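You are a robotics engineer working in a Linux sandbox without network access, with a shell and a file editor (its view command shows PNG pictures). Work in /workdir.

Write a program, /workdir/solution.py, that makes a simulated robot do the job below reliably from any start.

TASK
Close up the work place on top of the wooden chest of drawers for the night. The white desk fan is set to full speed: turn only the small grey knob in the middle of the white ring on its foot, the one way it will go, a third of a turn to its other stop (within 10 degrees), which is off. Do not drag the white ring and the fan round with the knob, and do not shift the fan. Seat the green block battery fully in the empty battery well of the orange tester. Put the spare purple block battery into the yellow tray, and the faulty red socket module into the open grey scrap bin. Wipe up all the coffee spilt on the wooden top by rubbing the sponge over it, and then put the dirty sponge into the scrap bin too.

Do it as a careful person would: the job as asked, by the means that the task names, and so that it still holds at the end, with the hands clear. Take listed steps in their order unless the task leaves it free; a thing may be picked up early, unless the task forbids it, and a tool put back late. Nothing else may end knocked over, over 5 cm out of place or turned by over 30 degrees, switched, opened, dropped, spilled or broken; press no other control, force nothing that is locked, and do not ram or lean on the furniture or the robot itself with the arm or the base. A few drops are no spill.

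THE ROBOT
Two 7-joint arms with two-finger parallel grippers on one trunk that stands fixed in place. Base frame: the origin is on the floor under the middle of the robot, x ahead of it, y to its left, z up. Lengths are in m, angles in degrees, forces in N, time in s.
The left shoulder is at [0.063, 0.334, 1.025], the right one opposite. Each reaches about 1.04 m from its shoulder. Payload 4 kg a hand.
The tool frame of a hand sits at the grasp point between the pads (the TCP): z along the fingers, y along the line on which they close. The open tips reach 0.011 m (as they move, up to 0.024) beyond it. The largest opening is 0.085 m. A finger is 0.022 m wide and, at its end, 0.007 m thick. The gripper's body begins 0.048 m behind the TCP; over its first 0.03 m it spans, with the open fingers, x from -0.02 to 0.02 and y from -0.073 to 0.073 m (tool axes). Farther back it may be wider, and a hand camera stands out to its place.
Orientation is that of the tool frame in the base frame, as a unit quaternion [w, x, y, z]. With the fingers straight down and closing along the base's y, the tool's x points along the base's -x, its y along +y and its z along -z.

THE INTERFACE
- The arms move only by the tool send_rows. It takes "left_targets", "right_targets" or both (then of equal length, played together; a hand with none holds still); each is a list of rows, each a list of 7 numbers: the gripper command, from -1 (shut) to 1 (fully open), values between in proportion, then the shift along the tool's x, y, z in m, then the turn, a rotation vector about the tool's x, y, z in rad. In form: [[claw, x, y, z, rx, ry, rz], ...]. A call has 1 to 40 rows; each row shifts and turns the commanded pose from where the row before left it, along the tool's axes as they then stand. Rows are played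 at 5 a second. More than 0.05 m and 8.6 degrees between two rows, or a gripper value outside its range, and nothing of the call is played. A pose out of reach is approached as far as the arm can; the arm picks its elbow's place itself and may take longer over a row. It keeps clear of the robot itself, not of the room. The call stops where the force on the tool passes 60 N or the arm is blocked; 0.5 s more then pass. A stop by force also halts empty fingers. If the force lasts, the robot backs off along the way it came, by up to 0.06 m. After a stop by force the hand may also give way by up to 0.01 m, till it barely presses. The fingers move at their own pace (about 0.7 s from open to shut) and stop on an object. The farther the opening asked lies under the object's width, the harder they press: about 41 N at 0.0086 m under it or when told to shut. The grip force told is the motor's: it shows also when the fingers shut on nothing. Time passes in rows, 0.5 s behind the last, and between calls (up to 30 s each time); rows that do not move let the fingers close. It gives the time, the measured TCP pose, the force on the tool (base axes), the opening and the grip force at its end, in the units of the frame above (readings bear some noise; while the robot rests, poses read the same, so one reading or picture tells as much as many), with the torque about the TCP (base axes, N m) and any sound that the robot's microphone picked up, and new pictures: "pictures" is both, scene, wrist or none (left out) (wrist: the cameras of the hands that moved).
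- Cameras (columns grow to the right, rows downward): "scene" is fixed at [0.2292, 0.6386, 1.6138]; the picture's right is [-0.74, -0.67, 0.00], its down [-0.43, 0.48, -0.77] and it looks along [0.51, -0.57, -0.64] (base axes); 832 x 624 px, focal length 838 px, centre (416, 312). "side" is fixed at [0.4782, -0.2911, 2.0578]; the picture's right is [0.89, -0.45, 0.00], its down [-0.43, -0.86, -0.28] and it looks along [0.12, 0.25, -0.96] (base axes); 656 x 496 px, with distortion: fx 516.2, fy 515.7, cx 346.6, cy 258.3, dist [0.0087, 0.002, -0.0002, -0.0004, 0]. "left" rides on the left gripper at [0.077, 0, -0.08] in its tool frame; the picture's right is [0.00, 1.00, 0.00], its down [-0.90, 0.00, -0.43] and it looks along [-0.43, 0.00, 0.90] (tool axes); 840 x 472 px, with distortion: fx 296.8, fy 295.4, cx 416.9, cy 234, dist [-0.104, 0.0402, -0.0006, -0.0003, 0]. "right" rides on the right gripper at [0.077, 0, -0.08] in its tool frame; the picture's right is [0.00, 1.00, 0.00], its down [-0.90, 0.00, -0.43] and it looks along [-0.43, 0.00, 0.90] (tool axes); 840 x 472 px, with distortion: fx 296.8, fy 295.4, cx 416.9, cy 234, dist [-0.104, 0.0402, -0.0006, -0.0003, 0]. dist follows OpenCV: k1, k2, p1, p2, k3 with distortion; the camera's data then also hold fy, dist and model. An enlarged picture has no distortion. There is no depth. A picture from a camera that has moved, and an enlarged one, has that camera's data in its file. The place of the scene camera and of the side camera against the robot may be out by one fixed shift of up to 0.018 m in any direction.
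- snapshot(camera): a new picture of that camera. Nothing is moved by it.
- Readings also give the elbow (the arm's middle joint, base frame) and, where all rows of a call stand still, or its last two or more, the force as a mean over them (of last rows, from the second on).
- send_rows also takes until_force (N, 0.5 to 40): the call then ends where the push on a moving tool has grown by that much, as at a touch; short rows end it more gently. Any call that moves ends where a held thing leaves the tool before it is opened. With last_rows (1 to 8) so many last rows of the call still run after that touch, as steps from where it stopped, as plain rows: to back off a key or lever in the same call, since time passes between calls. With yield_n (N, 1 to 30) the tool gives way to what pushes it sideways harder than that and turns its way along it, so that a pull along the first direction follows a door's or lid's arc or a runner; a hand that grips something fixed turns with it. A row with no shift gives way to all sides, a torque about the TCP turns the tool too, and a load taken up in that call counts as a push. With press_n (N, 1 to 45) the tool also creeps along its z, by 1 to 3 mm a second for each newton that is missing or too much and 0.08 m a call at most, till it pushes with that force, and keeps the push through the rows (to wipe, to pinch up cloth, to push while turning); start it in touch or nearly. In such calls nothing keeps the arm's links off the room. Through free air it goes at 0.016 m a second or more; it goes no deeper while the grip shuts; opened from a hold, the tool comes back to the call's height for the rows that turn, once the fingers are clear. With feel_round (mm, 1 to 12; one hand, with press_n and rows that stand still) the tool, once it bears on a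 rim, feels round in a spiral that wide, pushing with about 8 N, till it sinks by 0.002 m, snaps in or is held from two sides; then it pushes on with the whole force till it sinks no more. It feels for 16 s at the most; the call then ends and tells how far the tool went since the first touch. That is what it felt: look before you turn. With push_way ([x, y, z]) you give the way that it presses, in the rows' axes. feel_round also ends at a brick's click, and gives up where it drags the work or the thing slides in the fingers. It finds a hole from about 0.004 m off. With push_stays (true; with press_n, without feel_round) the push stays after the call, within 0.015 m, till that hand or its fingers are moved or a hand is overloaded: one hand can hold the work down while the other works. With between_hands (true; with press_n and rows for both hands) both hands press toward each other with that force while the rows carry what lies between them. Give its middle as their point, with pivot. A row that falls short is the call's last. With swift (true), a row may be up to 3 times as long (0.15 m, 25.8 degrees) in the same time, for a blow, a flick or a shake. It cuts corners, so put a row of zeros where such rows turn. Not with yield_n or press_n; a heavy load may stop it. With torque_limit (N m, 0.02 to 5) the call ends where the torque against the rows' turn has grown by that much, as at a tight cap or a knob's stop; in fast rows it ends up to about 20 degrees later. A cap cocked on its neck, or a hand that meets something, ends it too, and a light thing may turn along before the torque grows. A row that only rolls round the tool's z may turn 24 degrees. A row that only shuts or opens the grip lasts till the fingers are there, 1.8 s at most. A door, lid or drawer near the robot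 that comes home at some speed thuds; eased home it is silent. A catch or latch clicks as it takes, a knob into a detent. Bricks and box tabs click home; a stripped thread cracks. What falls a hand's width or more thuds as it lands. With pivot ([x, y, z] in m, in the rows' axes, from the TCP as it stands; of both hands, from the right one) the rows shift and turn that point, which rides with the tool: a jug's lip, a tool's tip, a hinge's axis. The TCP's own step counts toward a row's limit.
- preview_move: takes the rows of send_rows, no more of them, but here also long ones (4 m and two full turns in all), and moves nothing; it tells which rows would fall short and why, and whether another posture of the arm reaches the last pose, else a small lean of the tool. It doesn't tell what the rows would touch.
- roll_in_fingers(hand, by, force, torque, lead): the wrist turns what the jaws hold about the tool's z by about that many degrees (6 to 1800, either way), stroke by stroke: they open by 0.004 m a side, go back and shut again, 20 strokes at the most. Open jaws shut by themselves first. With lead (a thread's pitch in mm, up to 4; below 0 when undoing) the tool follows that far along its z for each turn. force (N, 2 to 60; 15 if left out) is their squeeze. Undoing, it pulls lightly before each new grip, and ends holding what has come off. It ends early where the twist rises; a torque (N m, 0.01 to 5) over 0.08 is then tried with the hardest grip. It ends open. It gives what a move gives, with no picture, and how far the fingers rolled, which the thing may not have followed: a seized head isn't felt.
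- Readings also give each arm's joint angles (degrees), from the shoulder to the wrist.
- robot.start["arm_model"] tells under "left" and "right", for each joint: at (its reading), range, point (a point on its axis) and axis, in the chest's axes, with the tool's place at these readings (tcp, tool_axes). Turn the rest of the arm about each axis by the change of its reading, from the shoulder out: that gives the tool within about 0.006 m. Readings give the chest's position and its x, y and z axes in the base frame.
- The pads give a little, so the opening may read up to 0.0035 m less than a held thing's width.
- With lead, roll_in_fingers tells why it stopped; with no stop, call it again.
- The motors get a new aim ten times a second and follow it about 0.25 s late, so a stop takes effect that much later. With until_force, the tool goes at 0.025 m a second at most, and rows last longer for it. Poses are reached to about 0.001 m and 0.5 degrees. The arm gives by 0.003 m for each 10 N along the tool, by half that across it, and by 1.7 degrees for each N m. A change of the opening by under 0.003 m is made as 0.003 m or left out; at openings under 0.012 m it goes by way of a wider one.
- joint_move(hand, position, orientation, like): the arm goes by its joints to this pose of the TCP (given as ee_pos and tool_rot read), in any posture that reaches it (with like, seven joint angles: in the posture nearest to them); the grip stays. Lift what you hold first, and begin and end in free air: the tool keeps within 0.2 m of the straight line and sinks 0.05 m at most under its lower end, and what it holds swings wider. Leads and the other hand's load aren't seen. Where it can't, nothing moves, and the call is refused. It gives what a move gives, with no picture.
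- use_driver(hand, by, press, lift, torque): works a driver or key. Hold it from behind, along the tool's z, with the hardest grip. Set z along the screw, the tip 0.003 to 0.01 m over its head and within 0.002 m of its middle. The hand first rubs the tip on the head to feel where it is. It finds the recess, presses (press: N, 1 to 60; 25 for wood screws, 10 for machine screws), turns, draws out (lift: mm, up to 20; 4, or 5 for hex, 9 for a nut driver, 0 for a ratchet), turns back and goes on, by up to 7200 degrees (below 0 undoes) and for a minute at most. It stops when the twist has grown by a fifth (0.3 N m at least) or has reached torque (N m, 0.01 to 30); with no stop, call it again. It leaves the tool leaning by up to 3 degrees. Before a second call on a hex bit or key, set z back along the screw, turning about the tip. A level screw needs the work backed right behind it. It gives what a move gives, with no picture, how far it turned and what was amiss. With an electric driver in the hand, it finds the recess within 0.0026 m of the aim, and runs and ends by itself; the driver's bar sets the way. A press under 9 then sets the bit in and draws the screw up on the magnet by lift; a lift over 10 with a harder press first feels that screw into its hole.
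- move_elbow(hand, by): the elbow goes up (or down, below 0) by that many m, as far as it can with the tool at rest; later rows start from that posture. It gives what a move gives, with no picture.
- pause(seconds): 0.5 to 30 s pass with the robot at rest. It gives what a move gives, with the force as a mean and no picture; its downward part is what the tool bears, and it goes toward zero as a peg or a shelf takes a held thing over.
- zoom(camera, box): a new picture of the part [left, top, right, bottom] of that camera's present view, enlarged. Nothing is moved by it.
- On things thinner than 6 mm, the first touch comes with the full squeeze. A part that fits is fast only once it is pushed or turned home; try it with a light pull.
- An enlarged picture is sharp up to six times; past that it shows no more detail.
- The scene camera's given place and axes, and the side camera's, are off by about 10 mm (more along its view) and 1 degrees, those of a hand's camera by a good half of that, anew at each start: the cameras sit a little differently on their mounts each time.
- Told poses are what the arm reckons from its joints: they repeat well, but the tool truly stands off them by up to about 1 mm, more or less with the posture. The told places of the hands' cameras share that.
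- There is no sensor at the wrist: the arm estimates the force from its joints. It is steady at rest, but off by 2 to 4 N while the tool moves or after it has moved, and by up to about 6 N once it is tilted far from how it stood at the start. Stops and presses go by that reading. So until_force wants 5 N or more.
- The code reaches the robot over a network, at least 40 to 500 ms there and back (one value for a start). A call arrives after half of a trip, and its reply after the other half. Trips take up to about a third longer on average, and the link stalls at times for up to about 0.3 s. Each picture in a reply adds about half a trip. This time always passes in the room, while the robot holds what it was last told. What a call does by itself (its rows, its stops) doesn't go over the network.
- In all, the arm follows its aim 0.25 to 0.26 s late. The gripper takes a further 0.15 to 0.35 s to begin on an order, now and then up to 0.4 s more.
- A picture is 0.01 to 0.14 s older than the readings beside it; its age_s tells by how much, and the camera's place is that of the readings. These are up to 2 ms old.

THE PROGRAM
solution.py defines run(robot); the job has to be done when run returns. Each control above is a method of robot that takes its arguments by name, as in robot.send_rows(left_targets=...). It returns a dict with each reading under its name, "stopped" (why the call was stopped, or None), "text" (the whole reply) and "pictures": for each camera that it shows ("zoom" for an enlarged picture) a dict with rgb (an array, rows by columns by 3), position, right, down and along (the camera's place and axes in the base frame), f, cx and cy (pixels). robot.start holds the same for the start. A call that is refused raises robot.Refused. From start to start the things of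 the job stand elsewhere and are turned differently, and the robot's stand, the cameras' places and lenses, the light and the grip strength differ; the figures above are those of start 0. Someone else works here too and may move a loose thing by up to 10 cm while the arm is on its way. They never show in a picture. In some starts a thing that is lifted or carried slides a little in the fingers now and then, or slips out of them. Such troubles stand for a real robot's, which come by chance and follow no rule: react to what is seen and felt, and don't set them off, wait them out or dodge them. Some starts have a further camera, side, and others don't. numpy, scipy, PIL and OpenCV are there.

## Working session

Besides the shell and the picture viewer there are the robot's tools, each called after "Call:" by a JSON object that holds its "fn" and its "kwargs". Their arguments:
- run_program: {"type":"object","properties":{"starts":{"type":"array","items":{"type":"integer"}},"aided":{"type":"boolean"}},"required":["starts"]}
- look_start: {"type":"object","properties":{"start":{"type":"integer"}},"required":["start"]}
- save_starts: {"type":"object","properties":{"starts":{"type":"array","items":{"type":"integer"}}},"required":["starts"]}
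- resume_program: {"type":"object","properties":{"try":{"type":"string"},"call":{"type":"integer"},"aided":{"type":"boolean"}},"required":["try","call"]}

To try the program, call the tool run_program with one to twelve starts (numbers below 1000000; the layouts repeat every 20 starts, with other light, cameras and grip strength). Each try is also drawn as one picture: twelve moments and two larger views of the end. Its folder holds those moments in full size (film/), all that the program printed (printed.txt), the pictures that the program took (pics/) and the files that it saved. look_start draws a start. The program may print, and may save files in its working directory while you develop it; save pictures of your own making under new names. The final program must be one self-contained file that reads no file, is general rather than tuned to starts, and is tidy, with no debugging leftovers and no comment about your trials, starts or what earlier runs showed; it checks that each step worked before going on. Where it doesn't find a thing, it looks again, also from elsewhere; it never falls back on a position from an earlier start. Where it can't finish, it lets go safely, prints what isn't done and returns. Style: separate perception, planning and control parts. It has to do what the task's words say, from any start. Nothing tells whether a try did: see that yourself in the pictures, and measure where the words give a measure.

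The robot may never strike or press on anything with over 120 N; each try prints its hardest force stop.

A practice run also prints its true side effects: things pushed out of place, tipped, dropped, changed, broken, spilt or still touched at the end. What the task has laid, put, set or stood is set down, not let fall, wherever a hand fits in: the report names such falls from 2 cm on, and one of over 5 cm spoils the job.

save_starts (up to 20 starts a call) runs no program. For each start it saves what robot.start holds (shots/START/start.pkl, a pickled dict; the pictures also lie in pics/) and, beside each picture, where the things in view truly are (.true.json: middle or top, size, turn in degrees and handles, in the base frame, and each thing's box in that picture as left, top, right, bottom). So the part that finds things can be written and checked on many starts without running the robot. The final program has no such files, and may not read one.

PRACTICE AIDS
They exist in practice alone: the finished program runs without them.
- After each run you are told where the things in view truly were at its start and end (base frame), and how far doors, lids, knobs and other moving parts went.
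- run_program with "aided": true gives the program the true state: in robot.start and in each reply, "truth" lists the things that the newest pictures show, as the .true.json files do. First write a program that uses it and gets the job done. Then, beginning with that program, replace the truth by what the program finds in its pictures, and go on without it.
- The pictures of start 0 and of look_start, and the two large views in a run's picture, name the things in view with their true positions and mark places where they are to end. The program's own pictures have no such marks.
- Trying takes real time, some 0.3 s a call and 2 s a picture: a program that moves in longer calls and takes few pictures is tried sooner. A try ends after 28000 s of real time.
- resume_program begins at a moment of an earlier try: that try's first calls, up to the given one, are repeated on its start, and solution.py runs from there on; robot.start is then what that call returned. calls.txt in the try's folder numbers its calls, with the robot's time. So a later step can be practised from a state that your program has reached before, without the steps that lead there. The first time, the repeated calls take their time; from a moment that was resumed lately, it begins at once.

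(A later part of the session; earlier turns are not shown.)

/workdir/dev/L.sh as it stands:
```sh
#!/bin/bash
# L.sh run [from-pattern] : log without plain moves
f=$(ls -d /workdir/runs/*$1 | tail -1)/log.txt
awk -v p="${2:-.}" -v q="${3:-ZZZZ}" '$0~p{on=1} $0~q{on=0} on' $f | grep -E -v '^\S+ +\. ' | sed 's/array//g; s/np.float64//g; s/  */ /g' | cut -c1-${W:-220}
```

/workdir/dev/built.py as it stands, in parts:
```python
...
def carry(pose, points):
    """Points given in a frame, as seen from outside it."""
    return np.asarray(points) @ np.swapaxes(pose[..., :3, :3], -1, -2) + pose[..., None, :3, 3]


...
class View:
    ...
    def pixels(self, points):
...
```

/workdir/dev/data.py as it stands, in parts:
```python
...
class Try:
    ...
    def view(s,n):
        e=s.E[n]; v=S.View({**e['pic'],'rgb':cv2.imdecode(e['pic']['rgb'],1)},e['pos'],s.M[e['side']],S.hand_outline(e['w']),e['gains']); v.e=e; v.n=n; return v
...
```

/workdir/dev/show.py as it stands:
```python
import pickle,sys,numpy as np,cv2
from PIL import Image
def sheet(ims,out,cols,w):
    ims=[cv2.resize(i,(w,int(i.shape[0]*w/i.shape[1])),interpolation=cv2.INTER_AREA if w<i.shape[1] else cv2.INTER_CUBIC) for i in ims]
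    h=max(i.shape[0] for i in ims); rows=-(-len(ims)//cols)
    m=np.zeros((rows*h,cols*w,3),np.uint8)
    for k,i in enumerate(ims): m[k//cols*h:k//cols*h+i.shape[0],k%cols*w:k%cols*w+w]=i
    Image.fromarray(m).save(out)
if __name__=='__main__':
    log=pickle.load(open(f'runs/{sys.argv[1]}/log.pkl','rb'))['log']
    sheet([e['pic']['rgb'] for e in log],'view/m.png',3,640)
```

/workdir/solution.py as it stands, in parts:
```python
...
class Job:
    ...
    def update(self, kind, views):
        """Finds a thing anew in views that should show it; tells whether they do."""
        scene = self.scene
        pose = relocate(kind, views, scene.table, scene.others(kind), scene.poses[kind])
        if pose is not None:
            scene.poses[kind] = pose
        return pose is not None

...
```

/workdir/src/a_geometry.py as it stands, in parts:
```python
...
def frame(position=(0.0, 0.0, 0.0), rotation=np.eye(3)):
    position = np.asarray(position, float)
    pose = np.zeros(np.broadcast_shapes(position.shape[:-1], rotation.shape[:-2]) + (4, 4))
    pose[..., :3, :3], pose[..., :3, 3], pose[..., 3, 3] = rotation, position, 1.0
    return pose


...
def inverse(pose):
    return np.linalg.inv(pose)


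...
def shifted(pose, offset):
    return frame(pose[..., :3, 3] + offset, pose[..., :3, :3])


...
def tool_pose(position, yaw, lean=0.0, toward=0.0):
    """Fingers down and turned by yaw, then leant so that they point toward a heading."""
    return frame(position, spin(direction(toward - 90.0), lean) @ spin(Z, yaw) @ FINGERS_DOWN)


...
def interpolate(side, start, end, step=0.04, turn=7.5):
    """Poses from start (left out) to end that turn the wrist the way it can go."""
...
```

View /workdir/start0/pics/000_scene.png

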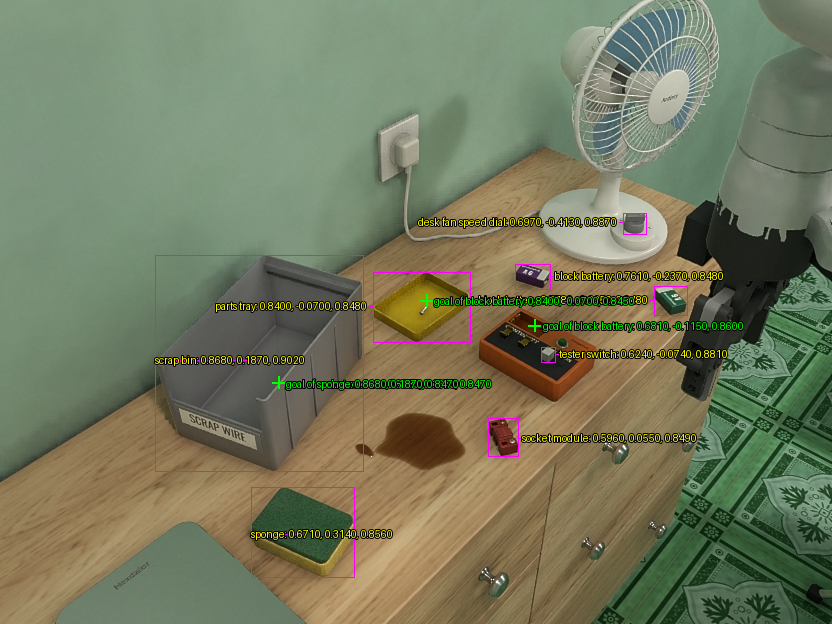

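```bash
cd /workdir; dev/L.sh 120 | head -70; (time python3 dev/t4.py 0) 2>&1 | tail -20
```

```text
[50|21] ===== switch_fan_off
[61|26] knob [ 0.6974 -0.4141 0.877 ] 127.96000000000001 45.04 -6.999999999999986
[97|48] knob [ 0.6972 -0.4143 0.877 ] 5.240000000000016 -12.24 -6.999999999999986
[100|49] ===== seat_battery
[100|49] plan green battery IntoWell right w26 p7 sk0 L7 c5 f0 at [ 0.68 -0.115 0.905]
[102|51] seen green battery 0.03 True ('err', ([0.4, 0.1, 1.5]), -0.6, 'tilt', 0)
[104|53] seen green battery 0.0 True ('err', ([0.2, 0.2, 1.5]), -0.2, 'tilt', 0)
[106|55] seen green battery None True ('err', ([-0.2, -0. , 1.5]), 0.7, 'tilt', 0)
[115|61] held green battery (([ 1.8, -0. , -5.1]), ([-0. , -1.2, -0. ])) true (([ 0.2, -0. , 0.6]), 'tilt', 1, 0)
[115|61] container tester False (([0., 0., 0.]), ([0., 0., 0.])) ('err', ([ 1. , -0. , -2.5]), 0.1, 'tilt', 0)
[119|64] release False (([0.4, 0.5, 0.6]), ([-0. , 0. , 0.2])) true {'centre': [0.682, -0.114, 0.878], 'yaw': -180.0, 'tilt': 1, 'foot_top_z': [0.869, 0.887]}
[121|68] after {'centre': [0.682, -0.116, 0.872], 'yaw': -178.0, 'tilt': 9, 'foot_top_z': [0.86, 0.884]}
[121|68] ===== store_spare
[121|68] plan purple battery IntoTray right w48 p30 sk12 L30 c20 f0 at [ 0.851 -0.06 0.872]
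[126|70] seen purple battery 0.03 True ('err', ([-0.7, -0. , 1.5]), 0.3, 'tilt', 0)
[127|72] seen purple battery 0.0 True ('err', ([-0.7, -0.4, 1.5]), 0.3, 'tilt', 0)
[130|74] seen purple battery None True ('err', ([-0.2, -0.2, 1.5]), -0.0, 'tilt', 0)
[140|81] held purple battery (([-1.6, -0. , 3.6]), ([ 0., 25., -0.])) true (([1. , 1.6, 2.4]), 'tilt', 0, 0)
[140|81] container tray True (([-1.5, -0.4, 0. ]), ([0. , 0. , 0.2])) ('err', ([-0.9, -0.5, 1. ]), 0.2, 'tilt', 0)
[142|83] release False (([ 0.2, -0.2, 0.3]), ([-0.2, 0.1, -0.3])) true {'centre': [0.861, -0.059, 0.851], 'yaw': 94.0, 'tilt': 0, 'foot_top_z': [0.842, 0.86]}
[145|87] after {'centre': [0.861, -0.059, 0.85], 'yaw': 95.0, 'tilt': 0, 'foot_top_z': [0.842, 0.859]}
[145|87] ===== scrap_module
[145|87] plan red module IntoBin left w22 p15 sk0 L36 c15 f11 at [0.907 0.17 0.886]
[154|91] seen red module 0.03 True ('err', ([-0.6, 0. , 1.5]), 0.1, 'tilt', 0)
[156|93] seen red module 0.0 True ('err', ([-1.3, 0.1, 1.5]), -0.4, 'tilt', 0)
[158|95] seen red module None True ('err', ([-1.5, 0.2, 1.5]), -0.4, 'tilt', 0)
[167|101] held red module None true (([0.9, 0.2, 1.6]), 'tilt', 23, 23)
[167|101] container scrap bin True (([ 4.5, -15. , 0. ]), ([ 0. , 0. , 179.8])) ('err', ([ 4.5, -13.7, 1.5]), -0.2, 'tilt', 0)
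[178|104] release False (([-1.3, 1.1, 1. ]), ([ 0. , -0. , -0.1])) true {'centre': [0.904, 0.167, 0.866], 'yaw': -19.0, 'tilt': 23, 'foot_top_z': [0.847, 0.884]}
[182|108] after {'centre': [0.907, 0.162, 0.853], 'yaw': -19.0, 'tilt': 0, 'foot_top_z': [0.844, 0.863]}
[182|108] ===== wipe
[182|108] plan sponge ForWiping left w60 p0 sk0 L0 c6 f0 at [0.61 0.088 0.872]
[187|111] seen sponge 0.03 True ('err', ([13., 13., 15.]), -31.1, 'tilt', None)
[188|113] ===== scrap_sponge
[188|113] plan sponge IntoBin left w32 p90 sk0 L45 c37 f40 at [0.91 0.144 0.942]
[201|117] seen sponge 0.03 True ('err', ([-2.7, 0.5, 1. ]), 1.7, 'tilt', None)
[202|119] plan sponge IntoBin left w60 p30 sk0 L26 c28 f25 at [0.852 0.152 0.909]
[211|123] seen sponge 0.03 True ('err', ([-17.6, 4.6, 15. ]), 31.8, 'tilt', None)
[212|125] plan sponge IntoBin left w32 p90 sk0 L41 c33 f34 at [0.905 0.148 0.942]
[220|127] seen sponge 0.03 True ('err', ([-59.6, 78.4, 1. ]), -40.0, 'tilt', None)
[222|130] plan sponge IntoBin left w60 p30 sk0 L26 c26 f25 at [0.852 0.152 0.909]
[231|132] seen sponge 0.03 True ('err', ([0.2, 1.8, 1. ]), 0.0, 'tilt', None)
[232|134] plan sponge IntoBin left w60 p30 sk0 L26 c28 f25 at [0.852 0.152 0.909]
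[237|136] seen sponge 0.03 True ('err', ([-4.9, 9.5, 15. ]), -32.1, 'tilt', None)
[238|138] plan sponge IntoBin left w32 p90 sk0 L45 c37 f40 at [0.91 0.144 0.942]
[246|140] seen sponge 0.03 True ('err', ([-2.6, 0.6, 1. ]), 0.3, 'tilt', None)
[254|144] real 776 cpu 23
101 3  1.1 -1.1  0.3!!|-0.2  0.4  0.1| 0.5  0.0  0.1!!|-0.4 -0.0  0.0!!|-0.6 -0.0  0.0!!|-0.9 -0.1  0.6!!|-1.1  0.5  0.9!! 
    cl [([0.66, 0.49], [0.2, 0.15])] co [(1640, [0.67, 0.12]), (5, [0.64, -0.14]), (54, [0.71, 0.18])]
103 3  1.6  0.7 -0.6| 0.3  0.3 -0.0!!| 0.8  0.1 -0.0| 0.2 -0.4 -0.8| 0.4 -0.7  0.2|-1.0  0.6 -0.6|-0.6  0.2 -0.8 
    cl [([0.68, 0.48], [0.23, 0.16])] co [(1613, [0.67, 0.12]), (60, [0.71, 0.18])]
105 3 -0.3 -3.2  0.1| 2.0 -0.1  0.1!!| 0.6 -0.5 -0.1|-0.0 -1.1 -0.1| 0.1 -0.9  0.1|-0.8  0.2  0.4| 0.2  0.7 -1.2 
    cl [([0.63, 0.49], [0.15, 0.14])] co [(1628, [0.67, 0.12]), (67, [0.71, 0.18])]
108 3 -0.3 -2.2  0.3| 1.0  0.1  0.0!!| 0.5  0.0  0.1| 0.4 -0.8 -0.2|-0.4 -0.3  1.0|-1.0  0.2  0.2|-0.2  0.3  0.5 
    cl [([0.67, 0.48], [0.23, 0.18])] co [(1595, [0.67, 0.12])]
110 3  1.2  1.6  0.3| 0.6  0.4  0.0!!| 1.1  0.3  0.1|-0.2 -0.0  0.3| 0.9  0.2 -0.1| 0.5  0.8  1.8| 0.1 -0.1 -0.0 
    cl [([0.67, 0.49], [0.15, 0.22])] co [(1593, [0.67, 0.12])]
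115 3  1.3  1.7 -0.6| 0.5  0.0  0.4!!| 0.7  1.6  0.3|-1.5  2.6  0.1|-1.8  1.5  1.3| 0.2  0.4 -0.0| 0.7  0.3  2.0 
    cl [([0.67, 0.48], [0.16, 0.23])] co [(1644, [0.67, 0.12]), (55, [0.71, 0.18])]
118 3  1.3 -1.6 -0.4| 0.6 -0.7 -0.3!!| 1.2 -1.4 -0.2| 0.2 -0.4  0.5|-0.1 -2.0 -1.3|-0.6 -1.0  1.0|-1.5 -0.6 -0.7 
    cl [([0.68, 0.47], [0.17, 0.23]), ([0.94, 0.64], [0.09, 0.09])] co [(1609, [0.67, 0.12])]

real	0m20.470s
user	0m21.006s
sys	0m0.785s
```

```bash
cd /workdir; python3 - <<'E'
import sys; sys.path.insert(0,'dev')
from data import *
for t in ('120','122','123','126'):
    T=Try(t); print(t,[(n,e['side'][0],e['load']) for n,e in T.E.items()][:24])
E
for s in 121 122 123 124 126; do dev/L.sh $s seat_b store_sp | grep -E 'plan|release|after|held'; done
```

```text
120 [(4, 'l', None), (6, 'l', None), (8, 'l', None), (10, 'l', None), (13, 'r', None), (15, 'r', None), (19, 'r', None), (21, 'r', None), (25, 'r', None), (26, 'r', None), (47, 'r', None), (48, 'r', None), (51, 'r', None), (53, 'r', None), (55, 'r', None), (61, 'r', 'green battery'), (67, 'r', None), (70, 'r', None), (72, 'r', None), (74, 'r', None), (81, 'r', 'purple battery'), (86, 'r', None), (91, 'l', None), (93, 'l', None)]
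122 [(4, 'l', None), (7, 'l', None), (10, 'l', None), (13, 'l', None), (16, 'r', None), (19, 'r', None), (22, 'r', None), (25, 'r', None), (29, 'r', None), (30, 'r', None), (48, 'r', None), (49, 'r', None), (55, 'r', None), (57, 'r', None), (59, 'r', None), (65, 'r', 'purple battery'), (70, 'r', None), (75, 'l', None), (77, 'l', None), (79, 'l', None), (85, 'l', 'red module'), (91, 'l', None), (96, 'l', None), (98, 'l', None)]
123 [(4, 'l', None), (7, 'l', None), (9, 'l', None), (12, 'l', None), (16, 'r', None), (18, 'r', None), (21, 'r', None), (23, 'r', None), (28, 'r', None), (29, 'r', None), (46, 'r', None), (47, 'r', None), (50, 'r', None), (52, 'r', None), (54, 'r', None), (60, 'r', 'green battery'), (66, 'r', None), (70, 'r', None), (72, 'r', None), (74, 'r', None), (79, 'r', 'purple battery'), (84, 'r', None), (89, 'l', None), (91, 'l', None)]
126 [(5, 'l', None), (7, 'l', None), (9, 'l', None), (11, 'l', None), (15, 'r', None), (18, 'r', None), (21, 'r', None), (23, 'r', None), (27, 'r', None), (28, 'r', None), (46, 'r', None), (47, 'r', None), (50, 'r', None), (52, 'r', None), (54, 'r', None), (60, 'r', 'green battery'), (65, 'r', None), (69, 'r', None), (71, 'r', None), (73, 'r', None), (78, 'r', 'green battery'), (84, 'r', None), (88, 'r', None), (90, 'r', None)]
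[112|47] plan green battery OntoTable right w48 p0 sk0 Lnan c31 f0 at [ 0.633 -0.269 0.871]
[130|58] held green battery (([-2.7, 0. , 1.7]), ([ 0. , 12.8, -0. ])) true (([-1.2, 0.1, 2.4]), 'tilt', 0, 0)
[133|60] release False (([-0.2, -0.7, -0.7]), ([-0.4, -0.2, -0.1])) true {'centre': [0.631, -0.269, 0.849], 'yaw': 60.0, 'tilt': 0, 'foot_top_z': [0.84, 0.857]}
[137|64] after {'centre': [0.631, -0.269, 0.848], 'yaw': 60.0, 'tilt': 0, 'foot_top_z': [0.84, 0.857]}
[137|64] plan green battery IntoWell right w26 p7 sk0 L7 c5 f0 at [ 0.68 -0.164 0.905]
[160|76] held green battery (([-2. , 0. , -1.5]), ([0. , 3.3, 0. ])) true (([-1.2, 0.1, 2.1]), 'tilt', 1, 0)
[169|79] release False (([-0.8, -0.7, 0.6]), ([-0.1, 0.1, -0.1])) true {'centre': [0.632, -0.269, 0.849], 'yaw': 60.0, 'tilt': 0, 'foot_top_z': [0.84, 0.857]}
[172|83] after {'centre': [0.633, -0.268, 0.848], 'yaw': 60.0, 'tilt': 0, 'foot_top_z': [0.84, 0.857]}
[172|83] plan green battery IntoWell right w26 p7 sk0 L7 c5 f0 at [ 0.68 -0.164 0.905]
[191|94] held green battery (([-3.4, -0. , 1.1]), ([-0. , 2.1, 0. ])) true (([-2.1, 0.4, 2.2]), 'tilt', 1, 0)
[197|99] release False (([ 0. , -0.3, 0.6]), ([-0.2, 0.3, 0. ])) true {'centre': [0.681, -0.165, 0.877], 'yaw': -180.0, 'tilt': 1, 'foot_top_z': [0.868, 0.886]}
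[200|103] after {'centre': [0.681, -0.165, 0.868], 'yaw': -179.0, 'tilt': 0, 'foot_top_z': [0.86, 0.877]}
[104|48] plan green battery IntoWell right w26 p7 sk0 L7 c5 f0 at [ 0.68 -0.115 0.904]
[122|60] held green battery (([-1.6, -0. , -2.1]), ([ 0., -5., 0.])) true (([-1.2, 0.3, 0.9]), 'tilt', 0, 0)
[125|63] release False (([0.6, 0.7, 0.9]), ([-0. , -0.1, 0.1])) true {'centre': [0.682, -0.114, 0.878], 'yaw': 180.0, 'tilt': 0, 'foot_top_z': [0.869, 0.887]}
[128|67] after {'centre': [0.682, -0.116, 0.872], 'yaw': 180.0, 'tilt': 9, 'foot_top_z': [0.86, 0.884]}
[97|48] plan green battery OntoTable right w26 p0 sk0 Lnan c23 f0 at [ 0.649 -0.361 0.873]
[112|60] held green battery (([-3.1, 0. , 3.2]), ([-0. , 4.5, 0. ])) true (([-0.6, -1. , 0.3]), 'tilt', 0, 0)
[115|62] release False (([-0.3, -1. , -0.6]), ([ 0.1, -0.1, 0.1])) true {'centre': [0.648, -0.363, 0.849], 'yaw': 100.0, 'tilt': 0, 'foot_top_z': [0.84, 0.857]}
[118|66] after {'centre': [0.648, -0.363, 0.848], 'yaw': 100.0, 'tilt': 0, 'foot_top_z': [0.84, 0.857]}
[118|66] plan green battery IntoWell right w26 p7 sk0 L7 c5 f0 at [ 0.73 -0.114 0.904]
[140|78] held green battery (([-1.5, 0. , -2.3]), ([-0., -6., 0.])) true (([-1.9, 0.2, 1.7]), 'tilt', 0, 0)
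[143|81] release False (([-0.4, 1. , 0. ]), ([-0.1, 0. , 0.1])) true {'centre': [0.73, -0.114, 0.876], 'yaw': -179.0, 'tilt': 0, 'foot_top_z': [0.868, 0.885]}
[145|85] after {'centre': [0.73, -0.114, 0.868], 'yaw': -180.0, 'tilt': 0, 'foot_top_z': [0.86, 0.877]}
```

```bash
cd /workdir; python3 - <<'E'
import sys; sys.path.insert(0,'dev')
from data import *
ims=[]
for t,n,box in (('120',61,None),('120',67,None),('126',84,None),('123',66,None)):
    T=Try(t); v=T.view(n); 
    p=v.e['poses']['tester']; c=v.pixels(S.carry(p@S.WELL,[[0,0,0]]))[0].astype(int)
    im=v.rgb[max(c[1]-90,0):c[1]+90,c[0]-140:c[0]+140]; ims.append(cv2.resize(im,(840,540),interpolation=cv2.INTER_CUBIC))
sheet(ims,'/workdir/view/m.png',2,840)
E
```

```text
(no output)
```

View /workdir/view/m.png

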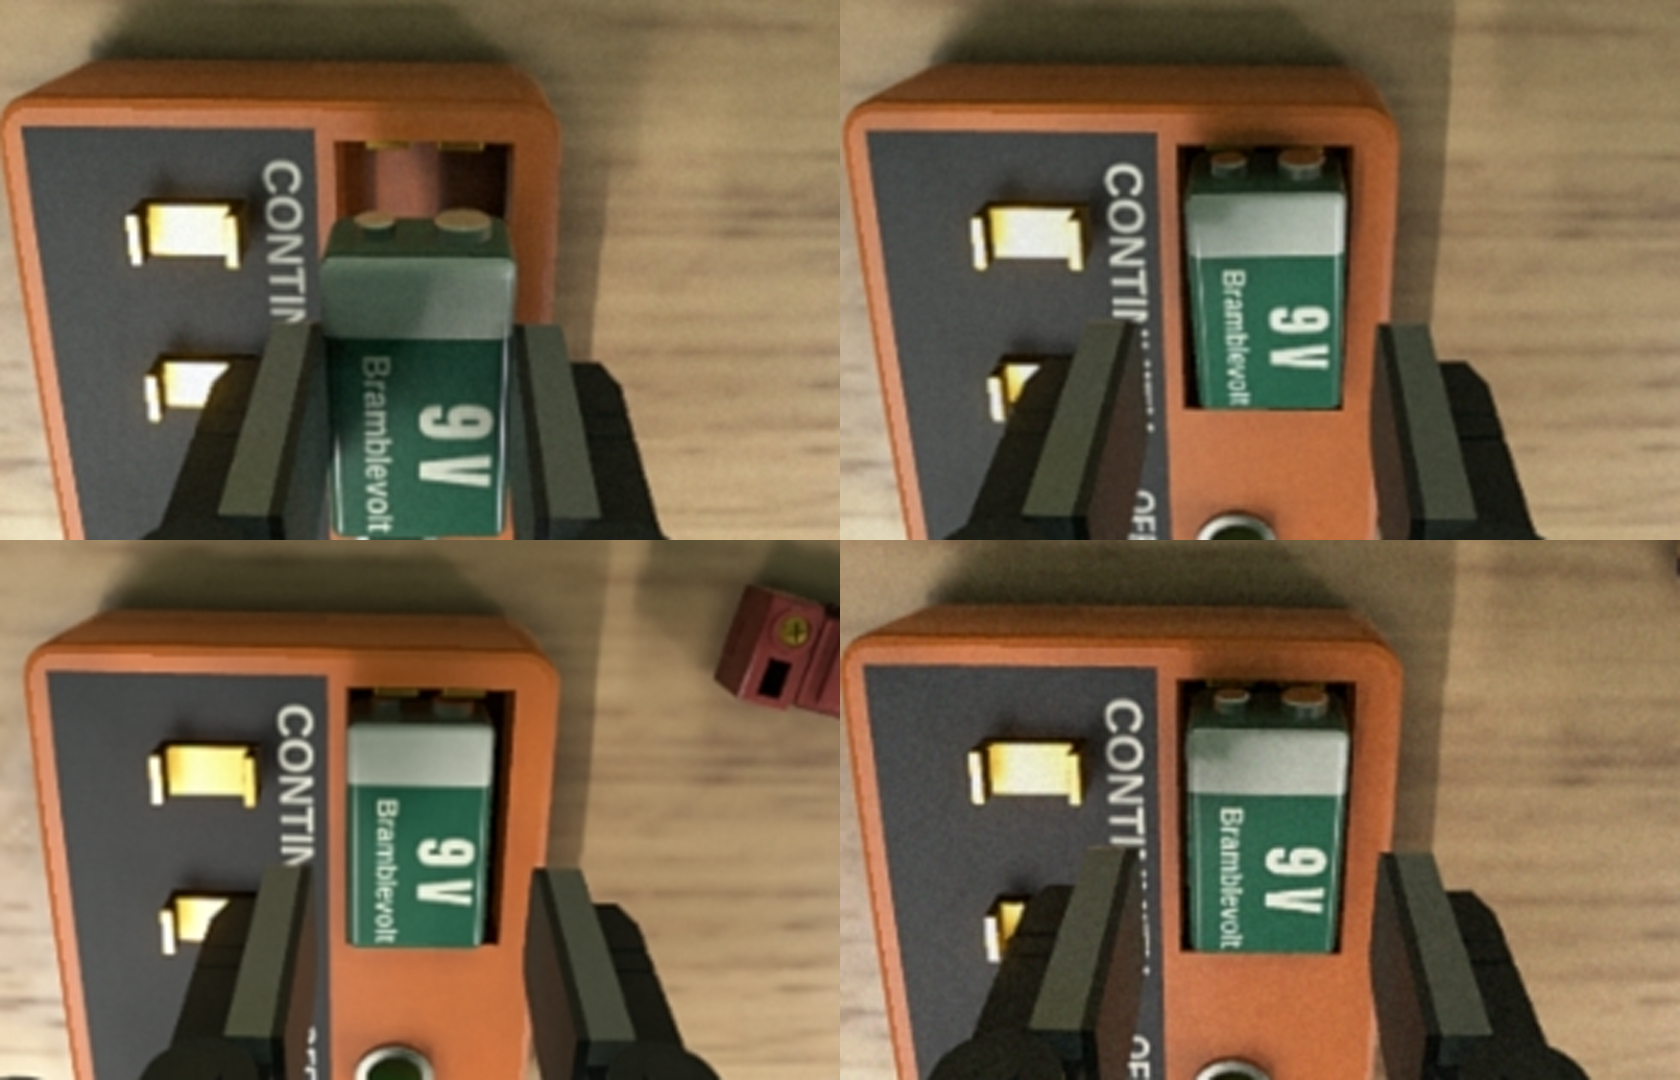

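```bash
cd /workdir; sed -n 60,72p runs/011_start120/calls.txt | cut -c1-150; grep -E '^\[1(19|2[01])\|' runs/011_start120/log.txt | cut -c1-200
cat src/a_geometry.py > solution.py; cat >> solution.py <<'E'
def run(robot):
    R=dict(robot.start)
    def pose():
        w,x,y,z=R['right_tool_rot']; return frame(R['right_ee_pos'],Rotation.from_quat([x,y,z,w]).as_matrix())
    st={'aim':pose()}
    def go(ps,claw=-1,**k):
        ps=np.array(ps); steps=inverse(np.vstack([st['aim'][None],ps[:-1]]))@ps
        rows=np.column_stack([np.full(len(ps),claw),steps[:,:3,3],Rotation.from_matrix(steps[:,:3,:3]).as_rotvec()]).tolist()
        r=robot.send_rows(right_targets=rows,**k); R.update(r); st['aim']=pose() if r['stopped'] or 'press_n' in k else ps[-1]
        return r
    def show(tag,r):
        t=[t for t in robot.snapshot(camera='right')['truth'] if t['name']=='block battery' and t['centre'][2]>0.86]
        print(tag,R['right_ee_pos'],R['right_wrist_force'],R['right_gripper_width'],r['stopped'],[w for w in('click','thud') if w in r['text']],[(q['centre'],q['tilt']) for q in t])
    top=tool_pose((0.681+0.011,-0.115,0.93),180)
    r=go(interpolate('right',st['aim'],top,0.01)); r=go([top]); show('over',r)
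    r=go(interpolate('right',top,shifted(top,-0.033*Z),0.003),until_force=6); show('touch',r)
    r=go([st['aim']]*5,press_n=8); show('press8',r)
    r=go([st['aim']]*8,press_n=16); show('press16',r); print(r['text'][:900])
    a=st['aim']; r=go([shifted(a,-0.001*k*X) for k in (1,2,3,3)],press_n=10); show('drag',r)
    r=go(interpolate('right',st['aim'],top,0.01)); show('up',r)
E
```

```text
60 115.4 s send_rows
61 115.5 s snapshot
62 116.6 s send_rows
63 118.6 s send_rows
64 118.7 s snapshot
65 120.0 s send_rows
66 121.0 s send_rows
67 121.0 s snapshot
68 121.2 s snapshot
69 126.0 s send_rows
70 126.0 s snapshot
71 127.3 s send_rows
72 127.4 s snapshot
[119|63]    . send r 7 [ 0.6815 -0.1145  0.9053] [ 15  50 -12  56  12  68 -26] [2.7, -0.8, -2.2] 0.026 25.3 
[119|64] release False (array([0.4, 0.5, 0.6]), array([-0. ,  0. ,  0.2])) true {'centre': [0.682, -0.114, 0.878], 'yaw': -180.0, 'tilt': 1, 'foot_top_z': [0.869, 0.887]}
[120|65]    . send r 1 [ 0.6815 -0.1144  0.9057] [ 16  50 -11  56  13  68 -26] [2.5, -0.9, -2.0] 0.0321 0.0 
[121|66]    . send r 2 [ 0.6812 -0.1145  0.9305] [ 16  49 -12  54  12  72 -26] [1.4, -0.1, -1.0] 0.0321 0.0 
[121|68] after {'centre': [0.682, -0.116, 0.872], 'yaw': -178.0, 'tilt': 9, 'foot_top_z': [0.86, 0.884]}
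[121|68] ===== store_spare
[121|68] plan purple battery IntoTray right w48 p30 sk12 L30 c20 f0 at [ 0.851 -0.06   0.872]
```

Call:
{"fn": "resume_program", "kwargs": {"try": "011_start120", "call": 66, "aided": true}}

```text
start 120: the program ran to its end; ended at 134 s after 13 calls; force stops 0; side effects: sponge was laid on the spill, not wiped over it; picture: runs/012_start120/film.png
truly, at the start (base frame, m): desk fan speed dial middle [0.697, -0.413, 0.887], turned to 120.0 degrees (shut 0.0, open 120.0); block battery middle [0.578, -0.325, 0.848], turned 152.0 degrees; battery well top [0.681, -0.115, 0.86], turned 180.0 degrees; block battery middle [0.761, -0.236, 0.848], turned 14.0 degrees; parts tray middle [0.84, -0.07, 0.848], turned -90.0 degrees; socket module middle [0.596, 0.055, 0.849], turned -31.0 degrees; scrap bin middle [0.868, 0.187, 0.902], turned -162.0 degrees; sponge middle [0.671, 0.314, 0.856]; desk fan vanes middle [0.725, -0.42, 1.105], turned to 47469.7 degrees (shut 0.0, open 180.0); tester switch middle [0.624, -0.074, 0.881], slid to 0.0 (shut 0.0, open 0.016); continuity tester middle [0.65, -0.09, 0.861], turned 180.0 degrees
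truly, at the end (base frame, m): desk fan speed dial middle [0.697, -0.413, 0.887], turned to 0.0 degrees (shut 0.0, open 120.0); block battery middle [0.681, -0.117, 0.868], turned 180.0 degrees; battery well top [0.681, -0.115, 0.86], turned 180.0 degrees; block battery middle [0.761, -0.236, 0.848], turned 14.0 degrees; parts tray middle [0.84, -0.07, 0.848], turned -90.0 degrees; socket module middle [0.596, 0.055, 0.849], turned -31.0 degrees; scrap bin middle [0.868, 0.187, 0.902], turned -162.0 degrees; sponge middle [0.671, 0.314, 0.856]; continuity tester middle [0.65, -0.09, 0.861], turned 180.0 degrees; tester switch middle [0.624, -0.074, 0.881], slid to 0.0 (shut 0.0, open 0.016); box screw middle [0.834, -0.069, 0.844], turned -161.0 degrees; brass terminal screw middle [0.608, 0.042, 0.858], turned to 0.0 degrees (shut 0.0, open 720.0); silver terminal screw middle [0.579, 0.059, 0.858], turned to 0.0 degrees (shut 0.0, open 720.0); kitchen scale tare button middle [0.584, 0.415, 0.859], slid to -0.0 (shut 0.0, open 0.002); desk fan cord middle [0.918, -0.278, 0.864]; top right drawer unit drawer middle [0.697, -0.294, 0.675], slid to 0.0 (shut 0.0, open 0.353)
truly, parts that move: desk fan speed dial turns from 0 (shut) to 120 (open) degrees: 120 at the start, 0 to 120 on the way, 0 at the end; desk fan vanes turns from 0 (shut) to 180 (open) degrees: 47469.7 at the start, 47469.7 to 391175 on the way, 391175 at the end; tester switch slides from 0 (shut) to 16 (open) mm: 0 at the start, 0 to 0 on the way, 0 at the end; kitchen scale tare button slides from 0 (shut) to 2 (open) mm: -0 at the start, -0 to -0 on the way, -0 at the end; top left drawer unit drawer slides from 0 (shut) to 353 (open) mm: 0 at the start, 0 to 0 on the way, 0 at the end; top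 right drawer unit drawer slides from 0 (shut) to 353 (open) mm: 0 at the start, 0 to 0 on the way, 0 at the end; brass terminal screw turns from 0 (shut) to 720 (open) degrees: 0 at the start, 0 to 0 on the way, 0 at the end; silver terminal screw turns from 0 (shut) to 720 (open) degrees: 0 at the start, 0 to 0 on the way, 0 at the end
over [0.6917, -0.1152, 0.9293] [1.9, -1.9, -1.8] 0.0 None [] [([0.682, -0.116, 0.872], 9)]
touch [0.6924, -0.1138, 0.9079] [0.6, -0.3, -1.0] 0.0 stopped in row 11 (right hand): the force on the tool changed by as much as was asked; the commanded pose now lies on the row's line, as far along as the tool got [] [([0.683, -0.115, 0.872], 9)]
press8 [0.6924, -0.1137, 0.9077] [-1.6, 0.1, 7.9] 0.0 None [] [([0.683, -0.116, 0.872], 9)]
press16 [0.6923, -0.1137, 0.9074] [-4.0, -0.7, 16.9] 0.0 None [] [([0.683, -0.116, 0.872], 9)]
clock: 130.4
left_ee_pos: [0.4889, 0.4202, 1.1099]
left_tool_rot: [-0.001, 1.0, 0.003, 0.001]
left_wrist_force: [1.4, -1.2, -1.0]
left_mean force: [1.37, -1.19, -0.95]
left_wrist_torque: [-0.13, 0.36, -0.08]
left_gripper_width: 0.0853
left_grip_force: 0.0
left_joint angles: [4.7, 17.6, 24.2, 74.8, -7.0, 89.0, 18.3]
left_elbow: [0.19, 0.325, 1.425]
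right_ee_pos: [0.6923, -0.1137, 0.9074]
right_tool_rot: [-0.003, 1.0, 0.0, 0.004]
right_wrist_force: [-4.0, -0.7, 16.9]
right_mean force: [-3.58, -0.49, 14.85]
right_wrist_torque: [0.1, -0.14, 0.16]
right_gripper_width: 0.0
right_grip_force: 20.4
right_joint angles: [15.2, 57.9, -11.8, 38.9, 10.0, 83.4, -22.6]
right_elbow: [0.4051, -0.2418, 1.2491]
right joints allow a turn about the tool's z of: [160.0, -210.0]
chest position: [-0.0005, 0.0002, 1.0246]
chest axes: [[1.0, 0.0, 0.0006], [0.0, 1.0, -0.0001], [-0.0006, 0.0001, 1.0]]
drag [0.6923, -0.1137, 0.9075] [2.5, 1.0, 10.0] 0.0 None [] [([0.683, -0.116, 0.872], 9)]
up [0.689, -0.1162, 0.9196] [1.3, -1.3, -3.6] 0.0 None [] [([0.681, -0.117, 0.868], 0)]
```

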